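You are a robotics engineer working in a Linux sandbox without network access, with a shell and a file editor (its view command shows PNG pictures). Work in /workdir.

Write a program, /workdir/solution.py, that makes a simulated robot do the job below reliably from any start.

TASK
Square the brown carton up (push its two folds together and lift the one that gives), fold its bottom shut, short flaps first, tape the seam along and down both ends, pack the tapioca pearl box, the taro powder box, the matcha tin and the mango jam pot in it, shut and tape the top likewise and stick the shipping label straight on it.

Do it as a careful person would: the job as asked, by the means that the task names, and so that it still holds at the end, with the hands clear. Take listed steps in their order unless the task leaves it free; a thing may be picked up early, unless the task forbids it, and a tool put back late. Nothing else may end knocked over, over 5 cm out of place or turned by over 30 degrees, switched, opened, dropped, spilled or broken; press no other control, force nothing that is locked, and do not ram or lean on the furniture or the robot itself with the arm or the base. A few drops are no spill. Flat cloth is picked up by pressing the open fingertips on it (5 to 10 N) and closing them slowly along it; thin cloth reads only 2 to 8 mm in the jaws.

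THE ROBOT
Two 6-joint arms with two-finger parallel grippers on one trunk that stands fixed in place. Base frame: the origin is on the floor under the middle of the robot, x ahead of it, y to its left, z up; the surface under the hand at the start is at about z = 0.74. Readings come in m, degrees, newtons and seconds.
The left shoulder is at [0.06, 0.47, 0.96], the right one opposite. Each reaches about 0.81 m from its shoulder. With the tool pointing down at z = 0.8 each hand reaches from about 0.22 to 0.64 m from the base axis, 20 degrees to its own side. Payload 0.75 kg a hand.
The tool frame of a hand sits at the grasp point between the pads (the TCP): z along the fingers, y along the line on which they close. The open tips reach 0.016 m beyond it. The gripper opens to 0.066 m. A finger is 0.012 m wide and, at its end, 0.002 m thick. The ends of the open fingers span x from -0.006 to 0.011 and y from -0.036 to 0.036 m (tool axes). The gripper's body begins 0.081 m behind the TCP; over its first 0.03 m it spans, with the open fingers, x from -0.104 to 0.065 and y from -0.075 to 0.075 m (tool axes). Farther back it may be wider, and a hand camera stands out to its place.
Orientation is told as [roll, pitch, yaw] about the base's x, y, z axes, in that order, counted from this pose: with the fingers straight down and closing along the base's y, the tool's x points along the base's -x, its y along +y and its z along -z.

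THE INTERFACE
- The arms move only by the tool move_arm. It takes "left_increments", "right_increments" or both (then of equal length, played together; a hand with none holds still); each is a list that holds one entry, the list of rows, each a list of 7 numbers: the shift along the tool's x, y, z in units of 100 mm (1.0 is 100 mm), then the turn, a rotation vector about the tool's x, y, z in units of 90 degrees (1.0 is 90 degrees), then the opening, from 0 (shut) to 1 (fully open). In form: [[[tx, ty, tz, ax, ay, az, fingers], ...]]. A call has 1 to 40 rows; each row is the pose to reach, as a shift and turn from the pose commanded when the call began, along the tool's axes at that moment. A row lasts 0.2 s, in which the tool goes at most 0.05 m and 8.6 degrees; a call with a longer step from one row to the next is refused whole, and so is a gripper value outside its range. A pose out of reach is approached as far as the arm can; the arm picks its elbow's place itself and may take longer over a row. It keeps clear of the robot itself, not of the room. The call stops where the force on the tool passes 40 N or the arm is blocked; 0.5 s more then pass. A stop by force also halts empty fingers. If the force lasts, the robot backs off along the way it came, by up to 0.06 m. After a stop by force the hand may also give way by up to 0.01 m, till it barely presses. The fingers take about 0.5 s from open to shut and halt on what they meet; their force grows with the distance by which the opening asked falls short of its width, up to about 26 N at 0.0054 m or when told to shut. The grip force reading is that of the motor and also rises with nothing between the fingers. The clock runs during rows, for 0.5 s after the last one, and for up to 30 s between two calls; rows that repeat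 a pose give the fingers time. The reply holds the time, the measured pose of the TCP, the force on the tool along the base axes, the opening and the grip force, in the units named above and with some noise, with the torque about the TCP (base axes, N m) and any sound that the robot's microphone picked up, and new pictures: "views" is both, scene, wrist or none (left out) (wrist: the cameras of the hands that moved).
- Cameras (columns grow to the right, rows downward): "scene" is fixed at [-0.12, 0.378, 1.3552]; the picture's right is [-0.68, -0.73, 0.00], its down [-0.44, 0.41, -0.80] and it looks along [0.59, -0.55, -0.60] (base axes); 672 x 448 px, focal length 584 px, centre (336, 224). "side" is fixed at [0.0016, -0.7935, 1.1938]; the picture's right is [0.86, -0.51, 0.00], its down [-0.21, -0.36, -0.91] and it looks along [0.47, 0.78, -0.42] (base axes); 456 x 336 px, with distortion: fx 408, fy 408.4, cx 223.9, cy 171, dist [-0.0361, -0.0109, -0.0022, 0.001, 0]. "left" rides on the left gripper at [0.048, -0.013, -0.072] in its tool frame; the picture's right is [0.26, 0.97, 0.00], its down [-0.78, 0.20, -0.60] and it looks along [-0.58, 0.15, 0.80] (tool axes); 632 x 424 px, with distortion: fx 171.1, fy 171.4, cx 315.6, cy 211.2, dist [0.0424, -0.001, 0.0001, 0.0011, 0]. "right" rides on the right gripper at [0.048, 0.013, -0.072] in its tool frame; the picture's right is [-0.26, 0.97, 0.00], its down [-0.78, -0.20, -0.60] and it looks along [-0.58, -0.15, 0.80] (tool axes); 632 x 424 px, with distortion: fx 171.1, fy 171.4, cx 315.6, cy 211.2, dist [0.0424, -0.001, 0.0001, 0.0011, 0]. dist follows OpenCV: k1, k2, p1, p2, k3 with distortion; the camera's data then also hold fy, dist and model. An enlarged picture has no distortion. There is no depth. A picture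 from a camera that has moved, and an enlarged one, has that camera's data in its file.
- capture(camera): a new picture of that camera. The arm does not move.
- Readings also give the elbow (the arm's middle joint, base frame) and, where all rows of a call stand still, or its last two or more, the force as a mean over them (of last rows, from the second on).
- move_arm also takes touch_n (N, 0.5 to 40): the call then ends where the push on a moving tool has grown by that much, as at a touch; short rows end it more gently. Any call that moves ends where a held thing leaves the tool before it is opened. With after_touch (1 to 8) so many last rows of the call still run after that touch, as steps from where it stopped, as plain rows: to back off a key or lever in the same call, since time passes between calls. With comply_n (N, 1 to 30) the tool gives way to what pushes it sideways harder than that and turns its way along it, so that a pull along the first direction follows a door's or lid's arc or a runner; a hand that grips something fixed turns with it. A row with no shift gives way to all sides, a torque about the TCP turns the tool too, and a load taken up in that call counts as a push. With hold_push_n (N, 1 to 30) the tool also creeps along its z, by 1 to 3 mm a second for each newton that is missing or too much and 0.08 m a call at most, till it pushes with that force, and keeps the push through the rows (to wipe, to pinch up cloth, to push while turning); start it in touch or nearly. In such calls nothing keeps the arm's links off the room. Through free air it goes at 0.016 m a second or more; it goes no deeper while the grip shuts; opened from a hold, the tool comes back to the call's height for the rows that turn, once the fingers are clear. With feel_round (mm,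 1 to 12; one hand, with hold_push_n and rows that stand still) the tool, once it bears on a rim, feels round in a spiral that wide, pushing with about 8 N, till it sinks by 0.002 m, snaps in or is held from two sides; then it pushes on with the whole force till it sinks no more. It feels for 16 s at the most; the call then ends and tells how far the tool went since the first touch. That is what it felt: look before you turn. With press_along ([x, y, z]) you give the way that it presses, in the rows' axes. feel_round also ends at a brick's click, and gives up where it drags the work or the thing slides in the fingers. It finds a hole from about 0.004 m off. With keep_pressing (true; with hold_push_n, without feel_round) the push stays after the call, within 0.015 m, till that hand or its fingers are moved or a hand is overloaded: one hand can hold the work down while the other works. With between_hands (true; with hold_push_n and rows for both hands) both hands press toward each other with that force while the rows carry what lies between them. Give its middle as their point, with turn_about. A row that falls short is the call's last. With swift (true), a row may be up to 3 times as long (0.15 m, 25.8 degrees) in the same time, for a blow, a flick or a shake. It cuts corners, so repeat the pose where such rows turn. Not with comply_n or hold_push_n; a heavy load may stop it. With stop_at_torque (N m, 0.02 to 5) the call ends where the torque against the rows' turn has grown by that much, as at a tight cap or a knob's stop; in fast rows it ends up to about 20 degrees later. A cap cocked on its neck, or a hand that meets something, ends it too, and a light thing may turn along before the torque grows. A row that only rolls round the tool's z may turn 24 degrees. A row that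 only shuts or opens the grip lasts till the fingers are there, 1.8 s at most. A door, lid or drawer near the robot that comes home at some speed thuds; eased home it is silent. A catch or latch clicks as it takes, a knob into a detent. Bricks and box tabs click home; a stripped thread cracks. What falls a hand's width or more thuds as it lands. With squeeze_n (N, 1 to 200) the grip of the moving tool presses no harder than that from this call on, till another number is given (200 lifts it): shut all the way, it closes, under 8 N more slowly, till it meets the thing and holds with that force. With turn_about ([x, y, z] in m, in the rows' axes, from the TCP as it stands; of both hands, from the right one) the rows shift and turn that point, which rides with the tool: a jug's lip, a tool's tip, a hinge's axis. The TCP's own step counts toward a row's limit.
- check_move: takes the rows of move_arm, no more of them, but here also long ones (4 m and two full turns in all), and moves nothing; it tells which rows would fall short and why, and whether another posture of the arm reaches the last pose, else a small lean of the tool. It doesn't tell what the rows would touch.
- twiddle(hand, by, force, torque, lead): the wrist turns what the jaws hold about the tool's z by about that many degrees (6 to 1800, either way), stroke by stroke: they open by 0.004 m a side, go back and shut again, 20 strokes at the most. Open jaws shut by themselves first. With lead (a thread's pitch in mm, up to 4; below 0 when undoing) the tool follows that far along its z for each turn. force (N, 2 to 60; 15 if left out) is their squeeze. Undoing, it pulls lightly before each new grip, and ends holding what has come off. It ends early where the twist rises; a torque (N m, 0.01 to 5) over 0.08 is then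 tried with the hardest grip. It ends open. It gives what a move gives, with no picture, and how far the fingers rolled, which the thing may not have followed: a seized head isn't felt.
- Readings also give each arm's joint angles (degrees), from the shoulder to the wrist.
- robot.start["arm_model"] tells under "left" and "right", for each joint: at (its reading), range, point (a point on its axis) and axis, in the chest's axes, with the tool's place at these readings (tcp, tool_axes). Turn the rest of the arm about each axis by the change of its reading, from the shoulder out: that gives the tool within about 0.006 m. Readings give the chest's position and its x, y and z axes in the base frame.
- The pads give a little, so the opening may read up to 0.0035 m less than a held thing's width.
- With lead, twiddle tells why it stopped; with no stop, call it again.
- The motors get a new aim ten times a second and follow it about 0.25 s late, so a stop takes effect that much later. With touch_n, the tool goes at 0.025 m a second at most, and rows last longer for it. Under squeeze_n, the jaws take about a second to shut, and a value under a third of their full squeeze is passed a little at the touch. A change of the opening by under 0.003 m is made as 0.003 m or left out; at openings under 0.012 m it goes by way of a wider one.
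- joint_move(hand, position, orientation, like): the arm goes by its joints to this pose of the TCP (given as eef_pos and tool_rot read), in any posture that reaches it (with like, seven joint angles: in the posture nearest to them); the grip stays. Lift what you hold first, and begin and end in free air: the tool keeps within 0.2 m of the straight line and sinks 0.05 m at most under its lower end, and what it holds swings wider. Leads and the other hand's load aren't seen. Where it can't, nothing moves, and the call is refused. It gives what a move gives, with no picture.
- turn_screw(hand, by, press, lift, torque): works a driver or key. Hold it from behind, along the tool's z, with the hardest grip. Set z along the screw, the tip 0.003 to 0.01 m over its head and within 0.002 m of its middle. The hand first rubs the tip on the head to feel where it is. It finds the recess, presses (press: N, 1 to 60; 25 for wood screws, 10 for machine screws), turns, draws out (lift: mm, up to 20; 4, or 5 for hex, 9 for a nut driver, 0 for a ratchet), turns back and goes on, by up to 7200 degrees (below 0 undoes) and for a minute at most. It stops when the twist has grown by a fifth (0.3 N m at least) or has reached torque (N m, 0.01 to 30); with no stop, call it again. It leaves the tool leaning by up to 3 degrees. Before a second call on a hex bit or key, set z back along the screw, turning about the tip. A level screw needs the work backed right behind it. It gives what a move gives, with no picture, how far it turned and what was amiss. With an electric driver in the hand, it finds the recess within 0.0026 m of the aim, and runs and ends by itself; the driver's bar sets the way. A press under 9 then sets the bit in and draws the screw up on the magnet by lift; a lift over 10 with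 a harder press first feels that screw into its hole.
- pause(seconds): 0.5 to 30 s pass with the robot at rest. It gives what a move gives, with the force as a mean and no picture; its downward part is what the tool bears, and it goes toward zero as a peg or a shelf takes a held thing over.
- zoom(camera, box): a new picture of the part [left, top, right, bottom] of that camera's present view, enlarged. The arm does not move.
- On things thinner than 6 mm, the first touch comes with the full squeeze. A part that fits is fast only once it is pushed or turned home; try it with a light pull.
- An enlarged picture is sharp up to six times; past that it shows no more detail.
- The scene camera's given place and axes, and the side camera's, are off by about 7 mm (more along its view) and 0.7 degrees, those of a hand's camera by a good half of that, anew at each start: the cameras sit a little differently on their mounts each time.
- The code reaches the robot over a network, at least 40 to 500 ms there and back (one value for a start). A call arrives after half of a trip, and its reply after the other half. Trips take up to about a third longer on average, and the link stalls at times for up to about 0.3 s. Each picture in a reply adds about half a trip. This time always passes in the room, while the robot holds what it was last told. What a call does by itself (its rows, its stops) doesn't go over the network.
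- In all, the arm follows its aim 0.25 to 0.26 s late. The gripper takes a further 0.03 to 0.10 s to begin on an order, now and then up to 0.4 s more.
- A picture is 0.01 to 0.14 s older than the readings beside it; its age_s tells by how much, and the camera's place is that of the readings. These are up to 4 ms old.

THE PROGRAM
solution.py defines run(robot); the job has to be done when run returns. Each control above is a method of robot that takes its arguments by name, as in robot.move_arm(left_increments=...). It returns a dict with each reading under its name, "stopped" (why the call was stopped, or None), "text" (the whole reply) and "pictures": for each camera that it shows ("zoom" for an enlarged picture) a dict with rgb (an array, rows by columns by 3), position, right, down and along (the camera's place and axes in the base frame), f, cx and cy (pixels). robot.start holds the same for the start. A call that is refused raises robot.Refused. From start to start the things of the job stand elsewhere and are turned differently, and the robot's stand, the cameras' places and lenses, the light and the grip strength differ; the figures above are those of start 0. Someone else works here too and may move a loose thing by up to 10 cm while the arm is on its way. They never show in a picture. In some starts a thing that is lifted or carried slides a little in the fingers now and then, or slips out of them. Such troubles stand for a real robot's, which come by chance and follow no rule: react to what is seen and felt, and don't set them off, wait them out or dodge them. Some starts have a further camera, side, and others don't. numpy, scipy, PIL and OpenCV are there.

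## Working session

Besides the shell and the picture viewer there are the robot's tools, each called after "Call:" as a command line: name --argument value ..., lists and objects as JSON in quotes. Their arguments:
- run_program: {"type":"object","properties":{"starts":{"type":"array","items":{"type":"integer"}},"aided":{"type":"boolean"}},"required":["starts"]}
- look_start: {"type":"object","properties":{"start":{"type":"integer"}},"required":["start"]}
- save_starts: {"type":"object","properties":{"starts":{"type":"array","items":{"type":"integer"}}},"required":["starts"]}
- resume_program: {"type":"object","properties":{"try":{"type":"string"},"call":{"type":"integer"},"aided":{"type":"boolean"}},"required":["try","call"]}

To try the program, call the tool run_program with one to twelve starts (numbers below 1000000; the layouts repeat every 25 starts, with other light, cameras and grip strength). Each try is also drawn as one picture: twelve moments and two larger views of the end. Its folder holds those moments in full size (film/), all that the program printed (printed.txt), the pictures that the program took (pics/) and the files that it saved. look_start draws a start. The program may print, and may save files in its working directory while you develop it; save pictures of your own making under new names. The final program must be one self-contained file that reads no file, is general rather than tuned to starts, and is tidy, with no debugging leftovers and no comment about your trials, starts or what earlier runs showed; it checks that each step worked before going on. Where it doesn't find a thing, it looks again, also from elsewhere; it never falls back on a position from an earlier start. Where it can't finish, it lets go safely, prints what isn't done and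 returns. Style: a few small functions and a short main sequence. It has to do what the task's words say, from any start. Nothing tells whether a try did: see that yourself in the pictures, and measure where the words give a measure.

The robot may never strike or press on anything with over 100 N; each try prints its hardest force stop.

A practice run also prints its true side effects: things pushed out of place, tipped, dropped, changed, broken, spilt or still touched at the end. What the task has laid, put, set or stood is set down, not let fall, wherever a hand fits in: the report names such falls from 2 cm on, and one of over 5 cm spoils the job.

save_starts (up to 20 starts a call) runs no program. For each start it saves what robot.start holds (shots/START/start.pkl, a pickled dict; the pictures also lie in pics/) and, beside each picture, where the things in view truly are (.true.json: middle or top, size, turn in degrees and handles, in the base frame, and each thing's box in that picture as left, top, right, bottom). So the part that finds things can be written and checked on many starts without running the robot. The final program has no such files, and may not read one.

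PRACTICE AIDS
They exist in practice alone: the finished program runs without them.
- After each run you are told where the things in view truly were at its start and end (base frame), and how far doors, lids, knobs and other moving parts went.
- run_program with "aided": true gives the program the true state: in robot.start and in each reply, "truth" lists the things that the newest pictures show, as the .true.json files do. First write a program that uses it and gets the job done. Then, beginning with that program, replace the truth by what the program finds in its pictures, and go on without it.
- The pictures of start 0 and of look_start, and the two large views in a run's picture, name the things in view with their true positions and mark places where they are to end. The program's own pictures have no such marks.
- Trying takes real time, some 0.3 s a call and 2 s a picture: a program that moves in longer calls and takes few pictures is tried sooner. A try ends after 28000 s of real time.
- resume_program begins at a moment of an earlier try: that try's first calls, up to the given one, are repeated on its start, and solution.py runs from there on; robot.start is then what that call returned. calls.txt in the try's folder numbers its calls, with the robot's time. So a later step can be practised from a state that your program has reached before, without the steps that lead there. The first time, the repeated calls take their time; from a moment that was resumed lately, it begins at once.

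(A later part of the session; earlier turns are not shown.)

```bash
cd /workdir && cat src/_head.txt src/a_motion.py src/i_main.py
```

```text
"""Squares, tapes, packs, seals and labels a carton with two arms.

The hand cameras find each thing by fitting the outline of its model to the pictures. The arms are soft, so forces
are made by aiming past what the tool touches. The job is the list STEPS at the end of the file.
"""
import re
from contextlib import suppress
from itertools import product

import cv2
import numpy as np
from scipy.ndimage import (binary_closing, binary_opening, distance_transform_edt, gaussian_filter1d,
                           map_coordinates, uniform_filter1d)
from scipy.spatial.transform import Rotation

X, Y, Z = np.eye(3)
TABLE = 0.74
DOWN = np.diag([-1.0, 1.0, -1.0])       # fingers straight down, closing along y
TIP = 0.016                             # from the grasp point to the fingertips
OPEN = 0.066


class Failed(Exception):
    """A step did not work."""


# ---------------------------------------------------------------- geometry

def vec(*v):
    return np.array(v, float)


def unit(v):
    return np.asarray(v, float) / np.linalg.norm(v)


def wrap(degrees, period=360):
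    return (degrees + period / 2) % period - period / 2


def turn(axis, degrees):
    a = np.radians(degrees)
    k = np.array([[0, -axis[2], axis[1]], [axis[2], 0, -axis[0]], [-axis[1], axis[0], 0]])
    return np.eye(3) + np.sin(a) * k + (1 - np.cos(a)) * k @ k


def rotvec(rot):
    return Rotation.from_matrix(rot).as_rotvec()


def rotmat(v):
    return Rotation.from_rotvec(v).as_matrix()


def heading(v):
    return np.degrees(np.arctan2(v[1], v[0]))


def level(azimuth):
    return turn(Z, azimuth)[:, 0]


def tool(azimuth, lean=0.0, roll=0.0):
    """Fingers leaning from straight down toward an azimuth; at roll 0 the camera is underneath."""
    return turn(Z, azimuth) @ turn(Y, -lean) @ DOWN @ turn(Z, roll)


def between(starts, ends, step):
    """Even steps from each start pose to its end pose; a radian of turn counts as 0.25 m."""
    legs = [(p0, r0, p1 - p0, rotvec(r1 @ r0.T)) for (p0, r0), (p1, r1) in zip(starts, ends)]
    length = max(max(np.linalg.norm(shift), 0.25 * np.linalg.norm(spin)) for *_, shift, spin in legs)
    count = max(1, int(np.ceil(length / step)))
    return [[(pos + t * shift, rotmat(t * spin) @ rot) for pos, rot, shift, spin in legs]
            for t in np.arange(1, count + 1) / count]


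# ---------------------------------------------------------------- arms

SHOULDER = {'left': vec(0.06, 0.47, 0.96), 'right': vec(0.06, -0.47, 0.96)}
UPPER, KINK, FORE, HAND = 0.3059, 11.31, 0.3, 0.1997
LIMITS = np.array([[-175, 175], [-104, 70], [20, 178], [-175, 175], [5, 126], [-175, 175]])
FLANGE = np.array([[0, 0, 1], [0, 1, 0], [-1, 0, 0.0]])
DROOP = vec(0, 0.15, 0.09, 0.2, 0.2, 0)             # degrees per N m of the arm's weight
STIFFNESS = vec(1.2, 5.5, 5.5, 1.2, 1.2, 0.15)       # N m per degree
FRICTION = vec(0.14, 0.8, 0.5, 0.3, 0.3, 0.2)       # degrees by which a joint stops short
LEVERS = np.radians([0.3, 0.3, 0.25, 0.15, 0.15, 0.15])     # metres of travel per degree, roughly
GRIPPER = [(0, -0.055, -0.085, 0.026), (0, 0, -0.09, 0.034), (0, 0.055, -0.085, 0.026), (0.05, 0, -0.075, 0.022),
           (-0.085, 0, -0.105, 0.032), (-0.045, 0, -0.125, 0.025), (0, 0, -0.14, 0.036)]
FINGER = [(0.002, 0.009, 0.007), (0.007, -0.012, 0.012), (0.015, -0.042, 0.02)]
HULL = np.array([(0, 0, -0.171, 0.047), (-0.096, 0, -0.115, 0.037), (0.045, 0, -0.086, 0.036),
                 (0, 0.042, -0.081, 0.051), (0, -0.042, -0.081, 0.051), (0, 0.028, -0.018, 0.04),
                 (0, -0.028, -0.018, 0.04)])        # the hand as the robot sees it when it keeps clear of its stand


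def chain(side, q):
    """Forward kinematics: points and axes of the joints, and the tool's position and axes."""
    s = -1 if side == 'left' else 1
    waist = turn(Z, s * q[0])
    elbow = SHOULDER[side] + UPPER * (waist @ turn(Y, q[1] + KINK))[:, 2]
    fore = waist @ turn(Y, q[1] + q[2] - 90) @ turn(X, s * q[3])
    wrist = elbow + FORE * fore[:, 0]
    hand = fore @ turn(Y, q[4]) @ turn(X, s * q[5])
    points = np.array([SHOULDER[side], SHOULDER[side], elbow, wrist, wrist, wrist])
    axes = np.array([s * Z, waist[:, 1], waist[:, 1], s * fore[:, 0], fore[:, 1], s * hand[:, 0]])
    return points, axes, wrist + HAND * hand[:, 0], hand @ FLANGE


def posture(side, pos, rot):
    """Inverse kinematics, with the arm stretched if the pose is too far."""
    s = -1 if side == 'left' else 1
    w = pos - HAND * rot[:, 2] - SHOULDER[side]
    d = np.clip(np.linalg.norm(w), 0.02, UPPER + FORE)
    lift = np.arccos(min(1, (UPPER ** 2 + d * d - FORE ** 2) / (2 * UPPER * d)))
    q1 = np.degrees(np.arctan2(np.hypot(w[0], w[1]), w[2]) - lift) - KINK
    q2 = np.degrees(np.arccos(min(1, (d * d - UPPER ** 2 - FORE ** 2) / (2 * UPPER * FORE)))) + KINK
    m = (turn(Z, heading(w)) @ turn(Y, q1 + q2 - 90)).T @ rot @ FLANGE.T
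    q3, q4, q5 = np.degrees([np.arctan2(m[1, 0], -m[2, 0]), np.arccos(np.clip(m[0, 0], -1, 1)),
                             np.arctan2(m[0, 1], m[0, 2])])
    return vec(s * heading(w), q1, q2, s * q3, q4, s * q5)


def margin(q):
    """Degrees left to the nearest end of a joint's range."""
    return min((q - LIMITS[:, 0]).min(), (LIMITS[:, 1] - q).min())


def weight_torques(side, q):
    points, axes, _, rot = chain(side, q)
    shoulder, elbow, wrist = points[1:4]
    masses = [(0.8, 0.3 * shoulder + 0.7 * elbow, 1), (0.73, 0.38 * elbow + 0.62 * wrist, 2),
              (0.87, wrist + 0.1 * rot[:, 2] - 0.017 * rot[:, 0], 5)]
    return sum((np.cross(c - points, -9.8 * m * Z) * axes).sum(1) * (np.arange(6) <= last)
               for m, c, last in masses)


def balls(side, q, width, load=()):
    """The forearm, the hand and its load as balls: rows of x, y, z, radius."""
    points, _, pos, rot = chain(side, q)
    fingers = [(0, s * (width / 2 + out), z, r) for s in (-1, 1) for out, z, r in FINGER]
    hand = np.array(GRIPPER + fingers + list(load))
    hand[:, :3] = pos + hand[:, :3] @ rot.T
    return np.vstack([hand, np.column_stack([np.linspace(points[2], points[3], 7), np.full(7, 0.04)])])


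def box(centre, axes, size):
    return np.asarray(centre, float), axes, np.asarray(size) / 2


FIXTURES = [box((0.5, 0, TABLE - 0.1), np.eye(3), (2, 3, 0.2)),         # the table
            box((0, 0, 0.66), np.eye(3), (0.34, 1.24, 0.38)),           # the robot's stand
            box((0.9, -0.2, 0.88), np.eye(3), (0.4, 0.7, 0.28))]        # the back of the table, with the leaflet
NOTHING = np.array([[9.0, 9, 9, 0]])


class Room:
    """Boxes and balls to keep clear of."""

    def __init__(self, boxes, others=NOTHING):
        self.centres, self.axes, self.halves = map(np.array, zip(*boxes))
        self.others = others

    def clearance(self, own):
        over = np.abs(np.einsum('bkj,kji->bki', own[:, None, :3] - self.centres, self.axes)) - self.halves
        to_boxes = np.linalg.norm(np.maximum(over, 0), axis=2) + np.minimum(over.max(2), 0)
        to_others = np.linalg.norm(own[:, None, :3] - self.others[:, :3], axis=2) - self.others[:, 3]
        return (np.minimum(to_boxes.min(1), to_others.min(1)) - own[:, 3]).min()


GUARDED = Room([box((0, 0, 0.6), np.eye(3), (0.326, 1.3, 0.452))])


def route(clearance, start, goal):
    """Joint angles along a short way that keeps clear, by way of up to two random postures."""
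    def steps(corners):
        return np.vstack([np.linspace(a, b, 2 + int(np.abs(b - a) @ LEVERS / 0.035))[1:]
                          for a, b in zip(corners, corners[1:])])

    def free(way):
        ends = [(start, clearance(start)), (goal, clearance(goal))]
        return all(clearance(q) > min(0.03, *(c - 0.003 + 0.15 * np.abs(q - end) @ LEVERS for end, c in ends))
                   for q in way[random.permutation(len(way))])

    if margin(goal) < 0:
        raise Failed('a pose is out of reach')
    random = np.random.default_rng(0)
    if free(steps([start, goal])):
        return steps([start, goal])
    for spread in (8, 14, 20, 30, 45):
        ways = []
        for count in (1, 2) * 120:
            vias = [start + (goal - start) * t + spread * (random.normal(size=6) - vec(0, 0.7, 0.3, 0, 0, 0))
                    for t in np.sort(random.random(count))]
            if min(map(margin, vias)) > 8:
                ways.append(steps([start, *vias, goal]))
        for way in sorted(ways, key=len):
            if free(way):
                return way
    raise Failed('there is no free way for an arm')


class Arm:
    """One arm. Its poses are true poses: the joints' offsets, droop and friction are allowed for."""

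    def __init__(self, side, reading):
        self.side = side
        self.base = np.zeros(3)             # true minus given place of its shoulder, in mm
        self.offset = np.zeros(6)           # true minus read joint angles
        self.mount = np.zeros(6)            # true minus given camera pose: mm and degrees in the tool's axes
        self.table = None                   # the table's colour in its camera
        self.slack = np.zeros(6)            # the way in which each joint moved last
        self.unload()
        self.read(reading)
        self.grip = 1.0
        self.lost = False                   # whether the pose last commanded is uncertain
        self.restart()

    def unload(self):
        self.load = []                      # balls round the thing in the hand
        self.weight = 0.0, np.zeros(3)      # its weight and its middle, in the tool's axes
        self.point = TIP * Z                # where the tool pushes, in its own axes
        self.source = None                  # the pose at which the thing was picked up

    def read(self, reading):
        self.q = np.delete(reading[self.side + '_joint angles'], 2)
        self.width = reading[self.side + '_width']
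        self.force = np.array(reading[self.side + '_wrist_force'])

    def tool_at(self, q):
        pos, rot = chain(self.side, q)[2:]
        return pos + self.base / 1000, rot

    def joints_for(self, pos, rot):
        return posture(self.side, pos - self.base / 1000, rot)

    def pose(self):
        return self.tool_at(self.q + self.offset)

    def tips(self):
        pos, rot = self.pose()
        return pos + TIP * rot[:, 2]

    def trail(self):
        """How far the tool is from its aim."""
        return np.linalg.norm(self.pose()[0] - self.aim[0])

    def balls(self, q=None, grip=None):
        own = balls(self.side, self.aim_q if q is None else q, max(self.width, OPEN * (grip or 0)), self.load)
        return own + np.r_[self.base / 1000, 0]

    def restart(self):
        """Go on from where the arm is."""
        self.push = np.zeros(3)             # the force that the tool is to exert
        self.aim = self.pose()
        self.aim_q = self.q + self.offset
        self.sent = self.command(self.aim_q, self.push)

    def command(self, q, push):
        points, axes, pos, rot = chain(self.side, q)
        weight, middle = self.weight
        torques = sum((np.cross(pos + rot @ at - points, force) * axes).sum(1)
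                      for at, force in ((self.point, push), (middle, weight * Z)))
        motor = (q - self.offset - DROOP * weight_torques(self.side, q) + FRICTION * self.slack
                 + torques / STIFFNESS)
        return chain(self.side, motor)[2:]

    def leeway(self, q, push=0 * Z):
        """How far the command stays from the zone that the robot keeps free round its stand."""
        pos, rot = self.command(q, push)
        return GUARDED.clearance(np.column_stack([pos + HULL[:, :3] @ rot.T, HULL[:, 3]]))

    def advance(self, pos, rot):
        """Make a pose the aim and give the command that leads there."""
        q = self.joints_for(pos, rot)
        self.slack = np.clip(self.slack + wrap(q - self.aim_q) / 0.4, -1, 1)
        self.aim, self.aim_q = (pos, rot), q
        return self.command(q, self.push)


class Rig:
    """The robot: moves its arms and takes pictures."""

    def __init__(self, robot):
        self.robot = robot
        self.left, self.right = Arm('left', robot.start), Arm('right', robot.start)
        self.arms = self.left, self.right
        self.places = {}                    # name: where it was seen last
        self.things = {}                    # name: boxes that the arms keep clear of
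        self.packed = []                    # the goods that are in the carton
        self.bent = set()                   # the upper flaps that have been bent: 'long', near (-1) and far (1)
        self.spare = None                   # a map of the room that there is on the table

    def call(self, name, **arguments):
        reply = getattr(self.robot, name)(**arguments)
        if 'left_width' in reply:
            self.left.read(reply)
            self.right.read(reply)
        return reply

    def other(self, arm):
        return self.left if arm is self.right else self.right

    def boxes(self, *without):
        return [b for name, boxes in self.things.items() if name not in without for b in boxes]

    def ease(self, arm, poses, *without):
        """From 0 to 1, how well the arm can take these poses; below 0 it can't."""
        postures = [arm.joints_for(*pose[:2]) for pose in poses]
        joints = (min(map(margin, postures)) - 3) / 25
        if joints < 0:
            return joints
        hand = np.vstack([arm.balls(q, 1) for q in postures])
        return min(1, joints, arm.leeway(postures[0]) / 0.02,
                   (Room(FIXTURES[2:] + self.boxes(*without)).clearance(hand) + 0.002) / 0.017)

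    def anchor(self, arm):
        """Moves are told relative to the last command; one absolute move makes that command known again."""
        pos, rot = arm.sent
        try:
            self.call('joint_move', hand=arm.side, position=pos.tolist(), like=np.insert(arm.q, 2, 0).tolist(),
                      orientation=Rotation.from_matrix(rot @ DOWN.T).as_euler('xyz', degrees=True).tolist())
            arm.lost = False
        except self.robot.Refused:
            pass

    def travel(self, arm, pos, rot, grip=None, **options):
        """Go through free air, round the things that are known."""
        if arm.lost:
            self.anchor(arm)
        room = Room(FIXTURES + self.boxes(), self.other(arm).balls())
        way = route(lambda q: room.clearance(arm.balls(q, grip)), arm.aim_q, arm.joints_for(pos, rot))
        return self.move({arm: [(*arm.tool_at(q), grip) for q in way]}, step=0.035, **options)

    def move(self, paths, step=0.025, **options):
        """Follow {arm: [(position, axes, opening), ...]}; None keeps a value. Gives the last reply."""
        arms = list(paths)
        rows = [[arm.sent + (arm.grip,) for arm in arms]]
        for goals in zip(*paths.values()):
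            ends = []
            for arm, (pos, rot, grip) in zip(arms, goals):
                ends.append((arm.aim[0] if pos is None else pos, arm.aim[1] if rot is None else rot))
                arm.grip = arm.grip if grip is None else grip
            for poses in between([arm.aim for arm in arms], ends, step):
                commands = [arm.advance(*pose) for arm, pose in zip(arms, poses)]
                rows += [[pose + (arm.grip,) for arm, pose in zip(arms, part)]
                         for part in between([row[:2] for row in rows[-1]], commands, 0.035)]
        for first in range(1, len(rows), 40):
            increments = {}
            for arm, part in zip(arms, zip(*rows[first:first + 40])):
                pos, rot = arm.sent
                increments[arm.side + '_increments'] = [[
                    [*(rot.T @ (p - pos) * 10).tolist(), *(rotvec(rot.T @ r) * 2 / np.pi).tolist(), float(g)]
                    for p, r, g in part]]
                arm.sent = part[-1][:2]
            reply = self.call('move_arm', **increments, **options)
            self.judge(reply)
        return reply

    def judge(self, reply):
        short = [(float(m), float(d)) for m, d in re.findall(r'short by ([\d.]+) m and ([\d.]+) deg', reply['text'])]
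        for arm in self.arms:
            arm.lost |= bool(reply['stopped'] or short)
            if reply['stopped']:
                arm.restart()
                arm.sent = chain(arm.side, arm.q)[2:]
        if reply['stopped'] or any(m > 0.012 or d > 8 for m, d in short):
            raise Failed('an arm was stopped' if reply['stopped'] else 'a pose is out of reach')

    def go(self, arm, pos=None, rot=None, grip=None, **options):
        return self.move({arm: [(pos, rot, grip)]}, **options)

    def release(self, arms, opening, lift):
        self.move({arm: [(None, None, opening)] for arm in arms})
        self.move({arm: [(arm.aim[0] + lift * Z, None, None)] for arm in arms})


# ---------------------------------------------------------------- the job

TRIES = 4


def back_off(rig, arms):
    """Put back what is in a hand, open the fingers and lift the hands clear."""
    for arm in arms:
        arm.push = 0 * Z
    for arm in arms[::-1]:
        with suppress(Failed, rig.robot.Refused):
            if arm.source and arm.width > 0.015:
                put(rig, arm, *arm.source, way=[0.1 * Z])
        arm.unload()
        pos, rot = arm.pose()
        clear = pos + 0.06 * unit(Z - rot[:, 2])
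        for goal in (pos, clear, vec(*clear[:2], max(clear[2], 0.97))):
            with suppress(Failed, rig.robot.Refused):
                rig.go(arm, goal, grip=min(1, arm.width / OPEN + 0.2) if goal is pos else None, step=0.015)


def attempt(rig, step, *arguments, arms=None):
    """If the step fails, these arms (or both) back off and look round, and it is tried again."""
    for tries in range(TRIES):
        try:
            if tries and rig.spare is not None:
                look_round(rig, arms or rig.arms)
            return step(rig, *arguments)
        except Exception as trouble:
            rig.note('RETRY', repr(trouble))
            back_off(rig, arms or rig.arms)
            if tries == TRIES - 1:
                raise
            print(f'Trying again: {trouble}.')


def make_room(rig):
    """Move the tape gun and the goods out of the way, and choose where to open the carton."""
    slide_gun(rig, GUN_REST)
    flat, goal = rig.places['carton'], opening_place(rig)
    swept = [box(place.at(0, -0.085, 0), place.axes, (0.285, 0.42, 0.2))
             for place in (flat.toward(goal, t) for t in (0.4, 0.7, 1))]
    clear_way(rig, swept + [box(goal.at(0, 0.1, 0), goal.axes, (0.285, 0.09, 0.2)),
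                            box((0.45, -0.25, TABLE), np.eye(3), (0.6, 0.51, 0.2))])
    rig.places['opening'] = goal
    rig.note('goal', goal.numbers())


def open_carton(rig):
    flat = drag_flat(rig, rig.places['opening'])
    push_folds(rig, flat)


def stand_sleeve(rig):
    model = carton_model('lying', rig.places['carton'], 55)
    lying = find_carton(rig, model, rig.arms)
    angle = model.numbers[3] + 10
    corner = WORK.at(*(0.06 * X - slant(angle))) + ROOMY
    stand_up(rig, lying, upper_edge(angle), HEIGHT + 2 * FLAP, Place(corner, WORK.yaw - 90))
    rig.places['carton'] = Place(WORK.centre + ROOMY, WORK.yaw)


def square_up(rig):
    angle = 62
    for _ in range(3):
        model = carton_model('on its flaps', rig.places['carton'], angle)
        place = find_carton(rig, model, rig.arms)
        if abs(model.numbers[3] - 90) < 5:
            return
        overbend(rig, rim_of(place, 'on its flaps'), model.numbers[3])
        rig.places['carton'], angle = WORK, 90
    raise Failed('the carton does not stay square')


def centre(rig, stance, top, goal=WORK):
    """Bring the open carton to its place. Gives its rim."""
    for _ in range(3):
        place = find_carton(rig, carton_model(stance, rig.places['carton'], top=top), rig.arms)
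        if place.near(goal, 0.012, 3):
            break
        slide(rig, rim_of(place, stance), rim_of(goal, stance))
        rig.places['carton'] = goal
    return rim_of(place, stance)


def fold_short(rig, stance):
    fold_short_flaps(rig, centre(rig, stance, STRAIGHT), 128 if stance == 'upright' else 138)


def seal(rig, stance):
    """Fold the long flaps and tape them; the right hand ends with the gun."""
    fresh = 'long' not in rig.bent
    if fresh:
        rim = centre(rig, stance, SHORT_FOLDED)
        hold_short_flaps(rig, rim)
        rig.bent.add('long')
    else:
        rim = rim_of(find_carton(rig, carton_model(stance, rig.places['carton'], top=AJAR), rig.arms), stance)
    fold_long_flaps(rig, rim, fresh)
    place = find_carton(rig, carton_model(stance, rig.places['carton'], top=SHUT), [rig.right])
    top, astride = rim_of(place, stance).shifted(0, 0, CARD), rig.left.aim
    attempt(rig, take_gun, top, arms=[rig.right])
    if rig.left.lost:                   # a stop slackens both arms
        rig.anchor(rig.left)
        rig.go(rig.left, *astride, step=0.005)
        bear_down(rig, rig.left, 18)
    lay_tape(rig, top)
    lift_off(rig, rig.left, 0.06)


def return_gun(rig):
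    put_gun_down(rig, rig.places['home of the gun'])


def lay_on_end(rig):
    place = find_carton(rig, carton_model('on its flaps', rig.places['carton'], top=SHUT), rig.arms)
    rig.places['carton'] = tip_over(rig, rim_of(place, 'on its flaps').shifted(0, 0, CARD))


def stand_carton(rig):
    lying = find_carton(rig, carton_model('on its end', rig.places['carton']), rig.arms)
    stand_up(rig, lying, vec(-0.129, 0, 0.2452), 0.1825, PACK.shifted(0.1217, 0, 0))
    rig.places['carton'], rig.bent = PACK, set()


def label_place(rig):
    """On the left long flap, beside the seam."""
    place = find_carton(rig, carton_model('upright', rig.places['carton'], top=SHUT), rig.arms)
    return rim_of(place, 'upright').shifted(0, 0.041, CARD)


def stick_label(rig):
    goal = label_place(rig)
    label = locate(rig, 'label', [look(rig, rig.left)]).shifted(0, 0, LABEL_HEIGHT)
    azimuth = max(range(-20, 21, 4), key=lambda azimuth: min(
        margin(rig.left.joints_for(*pose[:2])) - abs(azimuth) / 4
        for pose in label_poses(label, PEEL, azimuth, 72) + label_poses(goal, LAY, azimuth, 66)))
    rig.note('azimuth', azimuth)
    take_label(rig, label_poses(label, PEEL, azimuth, 72))
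    if agrees(rig, label_model(label), 0.5, [rig.left]):
        raise Failed('the label is still on the feeder')
    lay_label(rig, goal, label_poses(goal, LAY, azimuth, 66))
    goal = label_place(rig)
    model = label_model(goal)
    if not agrees(rig, model, 0.5) or not spot(model.numbers).near(spot(goal.numbers()), 0.03, 6):
        raise Failed('the label is not straight on the carton')


STEPS = [('find the things', survey),
         ('make room on the table', make_room),
         ('open the flat carton', open_carton),
         ('stand it bottom up', stand_sleeve),
         ('square it', square_up),
         ('fold the short bottom flaps', fold_short, 'on its flaps'),
         ('shut and tape the bottom', seal, 'on its flaps'),
         ('lay the tape gun aside', put_gun_down),
         ('tip the carton over', lay_on_end),
         ('stand it upright', stand_carton),
         ('bring it into place', centre, 'upright', STRAIGHT, PACK),
         *((f'pack the {name}', pack, name) for name in GOODS),
         ('fold the short top flaps', fold_short, 'upright'),
         ('shut and tape the top', seal, 'upright'),
         ('put the tape gun back', return_gun),
         ('stick the label on', stick_label)]


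def run(robot):
    rig = Rig(robot)
    for done, (_, step, *arguments) in enumerate(STEPS):
        try:
            attempt(rig, step, *arguments)
        except Exception as trouble:
            print(f'Gave up: {trouble}. Not done: ' + '; '.join(text for text, *_ in STEPS[done:]) + '.')
            return
    print('The carton is packed, taped and labelled.')
```

```bash
cd /workdir && cat src/c_model.py src/c_search.py src/z_dev.py; cat runs/113_start7/printed.txt | tail -40
```

```text
# ---------------------------------------------------------------- the things

LENGTH, WIDTH, HEIGHT, FLAP, CARD = 0.24, 0.17, 0.1, 0.0865, 0.0035
GOODS = {'tapioca pearl box': (0.095, 0.052, 0.04), 'taro powder box': (0.085, 0.05, 0.036),
         'matcha tin': (0.054, 0.054, 0.041), 'mango jam pot': (0.054, 0.054, 0.041)}
POTS = 'matcha tin', 'mango jam pot'
STRAIGHT, SHORT_FOLDED = (0, 0, 0, 0), (82, 0, 82, 0)       # the bends of the far, left, near and right flap
AJAR, SHUT = (88, 50, 88, 50), (90, 90, 90, 90)
STANCES = {                             # the carton's axes, the height of its middle, and its lower flaps
    'lying': (np.column_stack([-Y, Z, -X]), CARD, STRAIGHT),
    'on its flaps': (np.eye(3), 0.137, STRAIGHT),
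    'on its end': (turn(Y, -90), 0.1235, SHUT),
    'upright': (np.eye(3), 0.054, SHUT),
}


class Place:
    """A level frame. Poses in it are given by the fingertips."""

    def __init__(self, centre, yaw):
        self.centre, self.yaw, self.axes = np.array(centre, float), yaw, turn(Z, yaw)

    def at(self, *point):
        return self.centre + self.axes @ point

    def shifted(self, *point):
        return Place(self.at(*point), self.yaw)

    def toward(self, other, share):
        return Place(self.centre + (other.centre - self.centre) * share, self.yaw + (other.yaw - self.yaw) * share)

    def near(self, other, metres, degrees):
        return np.linalg.norm(self.centre - other.centre) < metres and abs(self.yaw - other.yaw) < degrees

    def pose(self, tips, rot, grip=None):
        return self.at(*(tips - TIP * rot[:, 2])), self.axes @ rot, grip

    def numbers(self):
        return np.r_[self.centre[:2] * 1000, self.yaw]


def spot(numbers):
    """The place on the table that a model's first three numbers tell."""
    return Place((numbers[0] / 1000, numbers[1] / 1000, TABLE), numbers[2])


def placed(boxes, origin, axes):
    return [(origin + axes @ centre, axes @ own, half) for centre, own, half in boxes]


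def carton_boxes(stance, place, angle, top, bottom):
    """Walls and flaps. The place of a lying carton is the middle of the long wall on which it lies."""
    boxes, short = [], level(angle)
    walls = [(X * LENGTH, short, WIDTH), (short * WIDTH, -X, LENGTH),
             (-X * LENGTH, -short, WIDTH), (-short * WIDTH, X, LENGTH)]
    for k, (across, along, length) in enumerate(walls):
        out = vec(along[1], -along[0], 0)
        middle, hinge = (across + CARD * out) / 2, HEIGHT / 2 + (0.0005 if k % 2 else -0.003)
        boxes.append(box(middle, np.column_stack([along, out, Z]), (length, CARD, 2 * hinge)))
        for side, bend in ((1, top[k]), (-1, bottom[k])):
            axes = turn(along, -side * bend) @ np.column_stack([along, out, side * Z])
            boxes.append(box(middle + side * hinge * Z + axes[:, 2] * FLAP / 2, axes, (length - 0.004, CARD, FLAP)))
    axes, height, _ = STANCES[stance]
    middle = height * Z + (stance == 'lying') * axes @ short * WIDTH / 2
    return placed(boxes, place.at(*middle), place.axes @ axes)


def carton_model(stance, place, angle=90, top=STRAIGHT):
    """Its numbers are the place, the angle of the corners and the bends of the upper and lower flaps."""
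    def build(n):
        return [(carton_boxes(stance, spot(n), n[3], n[4:8], n[8:]), 'card', 'table white cream slate purple green')]
    return Model(build, (*place.numbers(), angle, *top, *STANCES[stance][2]), (20, 20, 10, 10, *[5] * 4, *[2] * 4))


def flat_model(place):
    return Model(lambda n: [(carton_boxes('lying', spot(n), 2, STRAIGHT, STRAIGHT), 'card', 'table')],
                 place.numbers(), (50, 50, 20))


def disc(centre, radius, thickness, count=8):
    size = 2 * radius * 0.995, 2 * radius * np.tan(np.pi / count / 2), thickness
    return [box(centre, turn(Z, a), size) for a in np.arange(count) * 180 / count]


def block(size, colours, middle=(0, 0)):
    return [box((*middle, size[2] / 2), np.eye(3), size)], colours, 'table card'


def pot(colour):
    return [(disc((0, 0, 0.035), 0.027, 0.012), colour, 'table card white cream'),
            (disc((0, 0, 0.0408), 0.0205, 0.0004), 'white cream', colour)]


HANDLE = [box((0, 0, 0), np.eye(3), (0.127, 0.0195, 0.0325))]      # the parts of the tape gun
ROLL, HUB = disc((0.1245, 0.0265, 0), 0.0528, 0.053, 12), disc((0.1245, 0.0265, 0.026), 0.0377, 0.0004, 12)
PLATE = [box((x, y, -0.029), turn(Z, yaw), (length, width, 0.002)) for x, y, yaw, length, width in
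         ((0.103, 0.017, 0, 0.102, 0.05), (0.123, -0.002, -5.4, 0.137, 0.036), (0.183, -0.003, -42, 0.1, 0.028))]


def gun(origin, rise, roll, *parts):
    axes = turn(Y, -rise) @ turn(X, roll)
    return [(placed(boxes, vec(*origin), axes), *colours)
            for boxes, *colours in ((HANDLE, 'red', 'table card white'), *parts)], range(-180, 180, 4)


GUN_LIES = {                            # the ways in which it may lie
    'tape gun': gun((0, 0, 0.029), 0, 0, (ROLL, 'orange', 'table card white'), (HUB, 'red', 'orange')),
    'upturned gun': gun((0.075, 0, 0.022), 3, 180, (ROLL + PLATE, 'orange white slate', 'table card'),
                        (PLATE, 'white slate', 'table orange red')),
    'gun on edge': gun((0.05, 0, 0.034), 21.3, -90,
                       (disc((0.1245, 0.0265, 0), 0.0528, 0.049, 12), 'orange card', 'table white slate')),
}
LOOKS = {                               # each thing's parts, and the yaws at which to seek it
    'tapioca pearl box': ([block(GOODS['tapioca pearl box'], 'cream white')], range(0, 180, 6)),
    'taro powder box': ([block(GOODS['taro powder box'], 'purple')], range(0, 180, 6)),
    'matcha tin': (pot('green'), [0]),
    'mango jam pot': (pot('orange'), [0]),
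    'label': ([([box((0, 0, 0.075), np.eye(3), (0.114, 0.076, 0.0004))], 'white cream', 'slate black table'),
               block((0.118, 0.12, 0.074), 'slate', (0.026, 0))], range(-60, 61, 6)),
    **GUN_LIES,
}


def thing_model(name, place):
    def build(numbers):
        at = spot(numbers)
        return [(placed(boxes, at.centre + (place.centre[2] - TABLE) * Z, at.axes), *colours)
                for boxes, *colours in LOOKS[name][0]]
    return Model(build, place.numbers(), (20, 20, 0.1 if name in POTS else 20), 0.008)


def solid(name, place):
    """The boxes that a thing fills."""
    if name == 'tape gun':
        boxes = [*LOOKS[name][0][0][0], *disc((0.1245, 0.0265, 0.029), 0.053, 0.058, 4),
                 box((0.195, -0.018, 0.029), np.eye(3), (0.095, 0.06, 0.058))]
    elif name in POTS:
        boxes = disc((0, 0, 0.0205), 0.027, 0.041, 4)
    else:
        boxes = [b for part in LOOKS[name][0] for b in part[0]]
    return placed(boxes, place.centre, place.axes)


# ---------------------------------------------------------------- finding the things

LOOKOUTS = {                            # position, and azimuth, lean and roll; a hand waits at its first one
    'left': [((0.36, 0.24, 1.06), (-45, 15, 0)), ((0.3, 0.2, 1.0), (60, 35, 180)),
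             ((0.48, 0.12, 1.0), (-60, 35, 180)), ((0.5, 0.31, 1.04), (-90, 65, -130)),
             ((0.44, 0.01, 0.93), (-110, 20, 40)), ((0.28, -0.1, 1.0), (-10, 65, -170)),
             ((0.27, -0.09, 0.97), (-40, 50, -50)), ((0.28, -0.11, 1.02), (-120, 55, -170))],
    'right': [((0.36, -0.42, 1.06), (30, 15, 0)), ((0.36, -0.62, 1.04), (0, -5, 0)),
              ((0.52, -0.66, 1.04), (0, 10, 0)), ((0.52, -0.46, 1.04), (0, 10, 0)),
              ((0.33, -0.55, 1.0), (90, 60, 50)), ((0.32, -0.12, 0.95), (-40, 70, 120)),
              ((0.39, -0.23, 0.94), (-50, 45, -160)), ((0.29, 0.05, 0.93), (120, 5, 180)),
              ((0.51, -0.37, 0.95), (70, 60, -160))],
}


def park(rig, *arms):
    for arm in arms:
        pos, angles = LOOKOUTS[arm.side][0]
        rig.travel(arm, vec(*pos), tool(*angles))


def look(rig, arm):
    rig.call('pause', seconds=0.5)
    return View(arm, rig.call('capture', camera=arm.side)['pictures'][arm.side])


def tour(rig, arms):
    """Views from those of their lookouts to which the arms can get."""
    for arm in arms:
        for pos, angles in LOOKOUTS[arm.side]:
            room = Room(FIXTURES + rig.boxes(), rig.other(arm).balls())
            if room.clearance(arm.balls(arm.joints_for(vec(*pos), tool(*angles)))) > 0.02:
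                rig.travel(arm, vec(*pos), tool(*angles))
                yield look(rig, arm)
        park(rig, arm)


def spotted(views, model, yaws):
    """Fit the model where it is expected, or else wherever it is on the table."""
    expected = model.numbers
    for anywhere in (False, True):
        model.numbers = expected.copy()
        if anywhere:
            seek(views, model, yaws)
        fit(views, model, (16, 8, 4, 2, 2))
        if model.share > 0.42 and model.doubt[:2].max() < 2:
            return True
    model.numbers = expected
    return False


def agrees(rig, model, share=0.6, arms=None):
    """Whether the hands see the model from where they are."""
    fit([look(rig, arm) for arm in arms or rig.arms], model, (24, 12, 6, 3, 2))
    rig.note('agrees', model)
    return model.share > share


def find(rig, name, model, yaws, views, arms):
    """Look from elsewhere too, till the model fits."""
    views, more = list(views), tour(rig, arms)
    while not spotted(views, model, yaws):
        views.append(next(more, None))
        if views[-1] is None:
            raise Failed(f'the {name} is not to be seen')
    rig.places[name] = spot(model.numbers)
    return rig.places[name]


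def locate(rig, name, views):
    """Find one of the rigid things."""
    model = thing_model(name, rig.places.get(name, spot((0, 0, 0))))
    place = find(rig, name, model, LOOKS[name][1], views, {view.arm: None for view in views})
    rig.things[name] = solid(name, place)
    return place


def confirm(rig, arm, name):
    """A last look from close by, before the hand goes for a thing."""
    before, aim = rig.places[name], arm.aim
    if not locate(rig, name, [look(rig, arm)]).near(before, 0.015, 12) or arm.aim is not aim:
        raise Failed(f'the {name} is not where it was')
    return rig.places[name]


def find_carton(rig, model, arms):
    """Find the carton, which is expected to be like the model. Gives its place."""
    rig.things['carton'] = model.build(model.numbers)[0][0]
    park(rig, *arms)
    yaws = model.numbers[2] + np.arange(-45, 46, 3)
    place = find(rig, 'carton', model, yaws, [look(rig, arm) for arm in arms], arms)
    rig.things['carton'] = model.build(model.numbers)[0][0]
    return place


def inside(points, boxes, reach):
    """Whether the points lie over or under any of the boxes, or within reach of that."""
    return np.any([(np.abs((points + (centre - points)[..., 2:] * Z - centre) @ axes) < half + reach).all(-1)
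                   for centre, axes, half in boxes], axis=0)


def map_table(rig, views):
    """How far it is from each spot to the table's edge or to a thing that stays where it is."""
    cells = grid(*AREA, TABLE)
    free = np.any([palette('table')[view.sample(view.colours, cells)] for view in views], axis=0)
    free = binary_opening(free, iterations=2) | inside(cells, rig.things['carton'], 0.012)
    free = binary_closing(free | inside(cells, rig.boxes('carton', 'label'), 0.03), iterations=2)
    free &= ~inside(cells, rig.things['label'], 0)
    rig.spare = CELL * distance_transform_edt(free)


def spare(rig, points):
    return map_coordinates(rig.spare, ((np.array(points)[:, :2] - np.array(AREA)[:, 0]) / CELL).T, order=1).min()


def survey(rig):
    """Learn the arms' errors from the outline of the flat carton, then find everything."""
    rig.things = {'unknown': [box((0.5, 0, TABLE), np.eye(3), (1, 1.4, 0.17)),
                              box((0.85, -0.1, 0.9), np.eye(3), (0.44, 0.9, 0.5))]}
    for _ in range(3):
        park(rig, *rig.arms)
        views, flat = list(tour(rig, rig.arms)), flat_model(spot((0, 0, 0)))
        seek(views, flat, range(-60, 61, 3))
        fit(views, flat, (24, 12, 6, 3, 2, 2), rig.arms)
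        rig.note('flat', flat)
        if flat.share > 0.75:
            break
    else:
        raise Failed('the flat carton is not to be seen')
    for arm in rig.arms:
        arm.aim_q, arm.aim = arm.q + arm.offset, arm.pose()
    rig.things['carton'], rig.places['carton'] = flat.build(flat.numbers)[0][0], spot(flat.numbers)
    for name in (*GOODS, 'label', 'tape gun'):
        locate(rig, name, views)
    del rig.things['unknown']
    rig.places['home of the gun'] = rig.places['tape gun']
    map_table(rig, views)


def look_round(rig, arms):
    """Find the loose things on the table anew, each in the way of lying that fits it best."""
    views = list(tour(rig, arms))
    for lies, least in [(GUN_LIES, 0.42)] + [([name], 0.55) for name in GOODS if name not in rig.packed]:
        for name in lies:
            model = thing_model(name, rig.places.get(name, rig.places['tape gun']))
            if least < 0.7 and spotted(views, model, LOOKS[name][1]) and model.share > least:
                rig.note('round', name, model)
                least, rig.places[name] = model.share, spot(model.numbers)
                rig.things = {other: boxes for other, boxes in rig.things.items() if other not in lies}
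                rig.things[name] = solid(name, rig.places[name])


# ---- DEV
import pickle, traceback, os, time, copy
np.set_printoptions(precision=3, suppress=True, linewidth=200)
LOG=[]; _out=[]; TRUTH={}; MARKS=[]; FINDS=[]
def log(*a): _out.append(' '.join(str(v) for v in a))
LOW={}; _adv=Arm.advance
def _advance(self,pos,rot):
    r=_adv(self,pos,rot); m=np.minimum(self.aim_q-LIMITS[:,0],LIMITS[:,1]-self.aim_q); lw=self.leeway(self.aim_q,self.push); o=LOW.get(self.side,(999,0,9))
    LOW[self.side]=(*((m.min(),m.argmin()) if m.min()<o[0] else o[:2]),min(lw,o[2])); return r
Arm.advance=_advance
_call=Rig.call
def _note(r):
    for t in r.get('truth') or []: TRUTH[t['name'].replace('brown carton ','')]=t
def _devcall(self,name,**k):
    self.n+=1
    try: r=_call(self,name,**k)
    except self.robot.Refused as e: log(f'[{self.n}] REFUSED',name,str(e)[:150]); raise
    _note(r)
    low=dict(LOW); LOW.clear()
    LOG.append(dict(low=low,site=[(f.name,f.lineno) for f in traceback.extract_stack()[-9:-1]],n=self.n,name=name,args=k,reply={a:b for a,b in r.items() if a!='pictures'},arms={a.side:dict(a.__dict__) for a in self.arms}))
    if r.get('stopped'): log(f'[{self.n}] STOP',r['stopped'][:110],'<',' '.join(f.name for f in traceback.extract_stack()[-6:-1]))
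    for l in r['text'].split('\n'):
        if ':' not in l or any(w in l for w in('sound','heard','short','held','left the')):
            if name not in('zoom','capture') and l!=r.get('stopped') and set(l[7:].split(', '))!={'rip'}: log(f'[{self.n}] TEXT',l[:160])
    return r
Rig.call=_devcall
Rig.note=lambda s,*a:log(f'[{s.n}]',*(f'{v.numbers.round(1)} share {v.share:.2f}' if isinstance(v,Model) else v for v in a))
def show(rig,tag,*arms):
    for a in arms:
        p,R=a.pose()
        log(f'[{rig.n}] {tag} {a.side[0]}',np.round(p,3),'err',np.round((p-a.aim[0])*1e3).astype(int),np.round(np.degrees(rotvec(R@a.aim[1].T)),1),'F',a.force,'w',a.width,'q',np.round(a.q).astype(int))
def flaps():
    return ' '.join(''.join(w[0] for w in k.split())+f"={t['now']:.0f}" for k,t in sorted(TRUTH.items()) if 'now' in t and min(abs(t['now']),abs(t['now']-90))>2.5 and k not in('left wall','back wall'))
def angles(tag=""): log('   ',tag,flaps(),'| C',TRUTH['brown carton']['centre'],TRUTH['brown carton']['yaw'],TRUTH['brown carton']['tilt'])
def snap(rig,cam='scene'): return rig.call('capture',camera=cam)
def truth_of(name):
    T=TRUTH
    if name=='carton':
        f=vec(*T['brown carton']['centre'])
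        if f[2]<.75: return vec(*f[:2]*1e3,T['brown carton']['yaw']+90)
        c=(f+vec(*T['back wall']['centre']))/2; return vec(*c[:2]*1e3,T['brown carton']['yaw'])
    if name=='tape gun': t=T['red tape gun']; return vec(*(vec(*t['handles'][0])+.0054*level(t['yaw']))[:2]*1e3,t['yaw'])
    if name=='upturned gun': t=T['red tape gun']; return vec(*(vec(*t['handles'][0])-.0696*level(t['yaw']))[:2]*1e3,t['yaw'])
    if name=='gun on edge': t=T['red tape gun']; return vec(*(vec(*t['handles'][0])-.045*level(t['yaw']))[:2]*1e3,t['yaw'])
    if name=='label': t=T['shipping label']; return vec(*vec(*t['centre'][:2])*1e3,t['yaw']+90)
    t=T[name]; return vec(*vec(*t['centre'][:2])*1e3,t['yaw'] if 'box' in name else 0)
_find=find
def find(rig,name,model,yaws,views,arms):
    n0=model.numbers.copy(); t0=time.process_time(); k0=rig.n
    try: return _find(rig,name,model,yaws,views,arms)
    finally:
        try: e=model.numbers[:3]-truth_of(name); e[2]=wrap(e[2],180); e=e.round(1)
        except Exception: e=''
        log(f'[{rig.n}] {name[:6]}',*model.numbers[:4].round().astype(int),'sh %.2f'%model.share,'e',*(np.round(e).astype(int) if len(e) else ''),flaps() if name=='carton' else '','TOUR' if rig.n>k0 else '')
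def mark(rig,k):
    MARKS.append((k,rig.n,copy.deepcopy(({a.side:a.__dict__ for a in rig.arms},{key:v for key,v in rig.__dict__.items() if key not in('robot','left','right','arms','move')},TRUTH))))
def resume(rig,run,k):
    marks=pickle.load(open(f'/workdir/runs/{run}/marks.pkl','rb')); MARKS.extend(m for m in marks if m[0]<k)
    _,n,(arms,rest,truth)=[m for m in marks if m[0]==k][0]
    for a in rig.arms: a.__dict__.update(arms[a.side])
    rig.__dict__.update(rest); TRUTH.update(truth)
    if rig.spare is not None and rig.spare.shape!=grid(*AREA,0).shape[:2]: rig.spare=np.pad(rig.spare,((0,0),(grid(*AREA,0).shape[1]-rig.spare.shape[1],0)))
def steps(rig,first=0,last=99):
    for k,(_,step,*args) in enumerate(STEPS):
        if first<=k<=last:
            mark(rig,k); log(f'== {k} {step.__name__} at call {rig.n}'); attempt(rig,step,*args)
    mark(rig,last+1); log(f'== end at call {rig.n}')
def run(robot):
    import sys,types
    m=sys.modules['devplace']=types.ModuleType('devplace'); m.Place=Place; Place.__module__='devplace'
    rig=Rig(robot); rig.n=0; _note(robot.start)
    try: main(rig)
    except Exception as e: log('FAIL',repr(e),' > '.join(f'{f.name}:{f.lineno}' for f in traceback.extract_tb(e.__traceback__)[3:]))
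    finally:
        open('out.txt','w').write('\n'.join(_out)+'\n'); pickle.dump(LOG,open('log.pkl','wb')); pickle.dump(MARKS,open('marks.pkl','wb'))
def zoomat(rig,cam,P,half,pic=None):
    pic=pic or snap(rig,cam)['pictures'][cam]
    H,W=pic['rgb'].shape[:2]; u,v=project(pic,P); hv=half*H/W
    l=np.clip(u-half,0,W-2*half); t=np.clip(v-hv,0,H-2*hv)
    rig.call('zoom',camera=cam,box=[int(x) for x in(l,t,l+2*half,t+2*hv)]); return pic
def watch(rig,cam='scene'):
    move=rig.move
    def m(paths,**k):
        r=move(paths,**k); snap(rig,cam)
        log(f'[{rig.n}]',sys._getframe(1).f_code.co_name[:12],truth_of('carton').round(),flaps(),'|',*(f"{a.side[0]}{np.round((a.pose()[0]-a.aim[0])*1e3).astype(int)}" for a in paths)); return r
    rig.move=m
import sys
Trying again: the taro powder box is not where it was.
```

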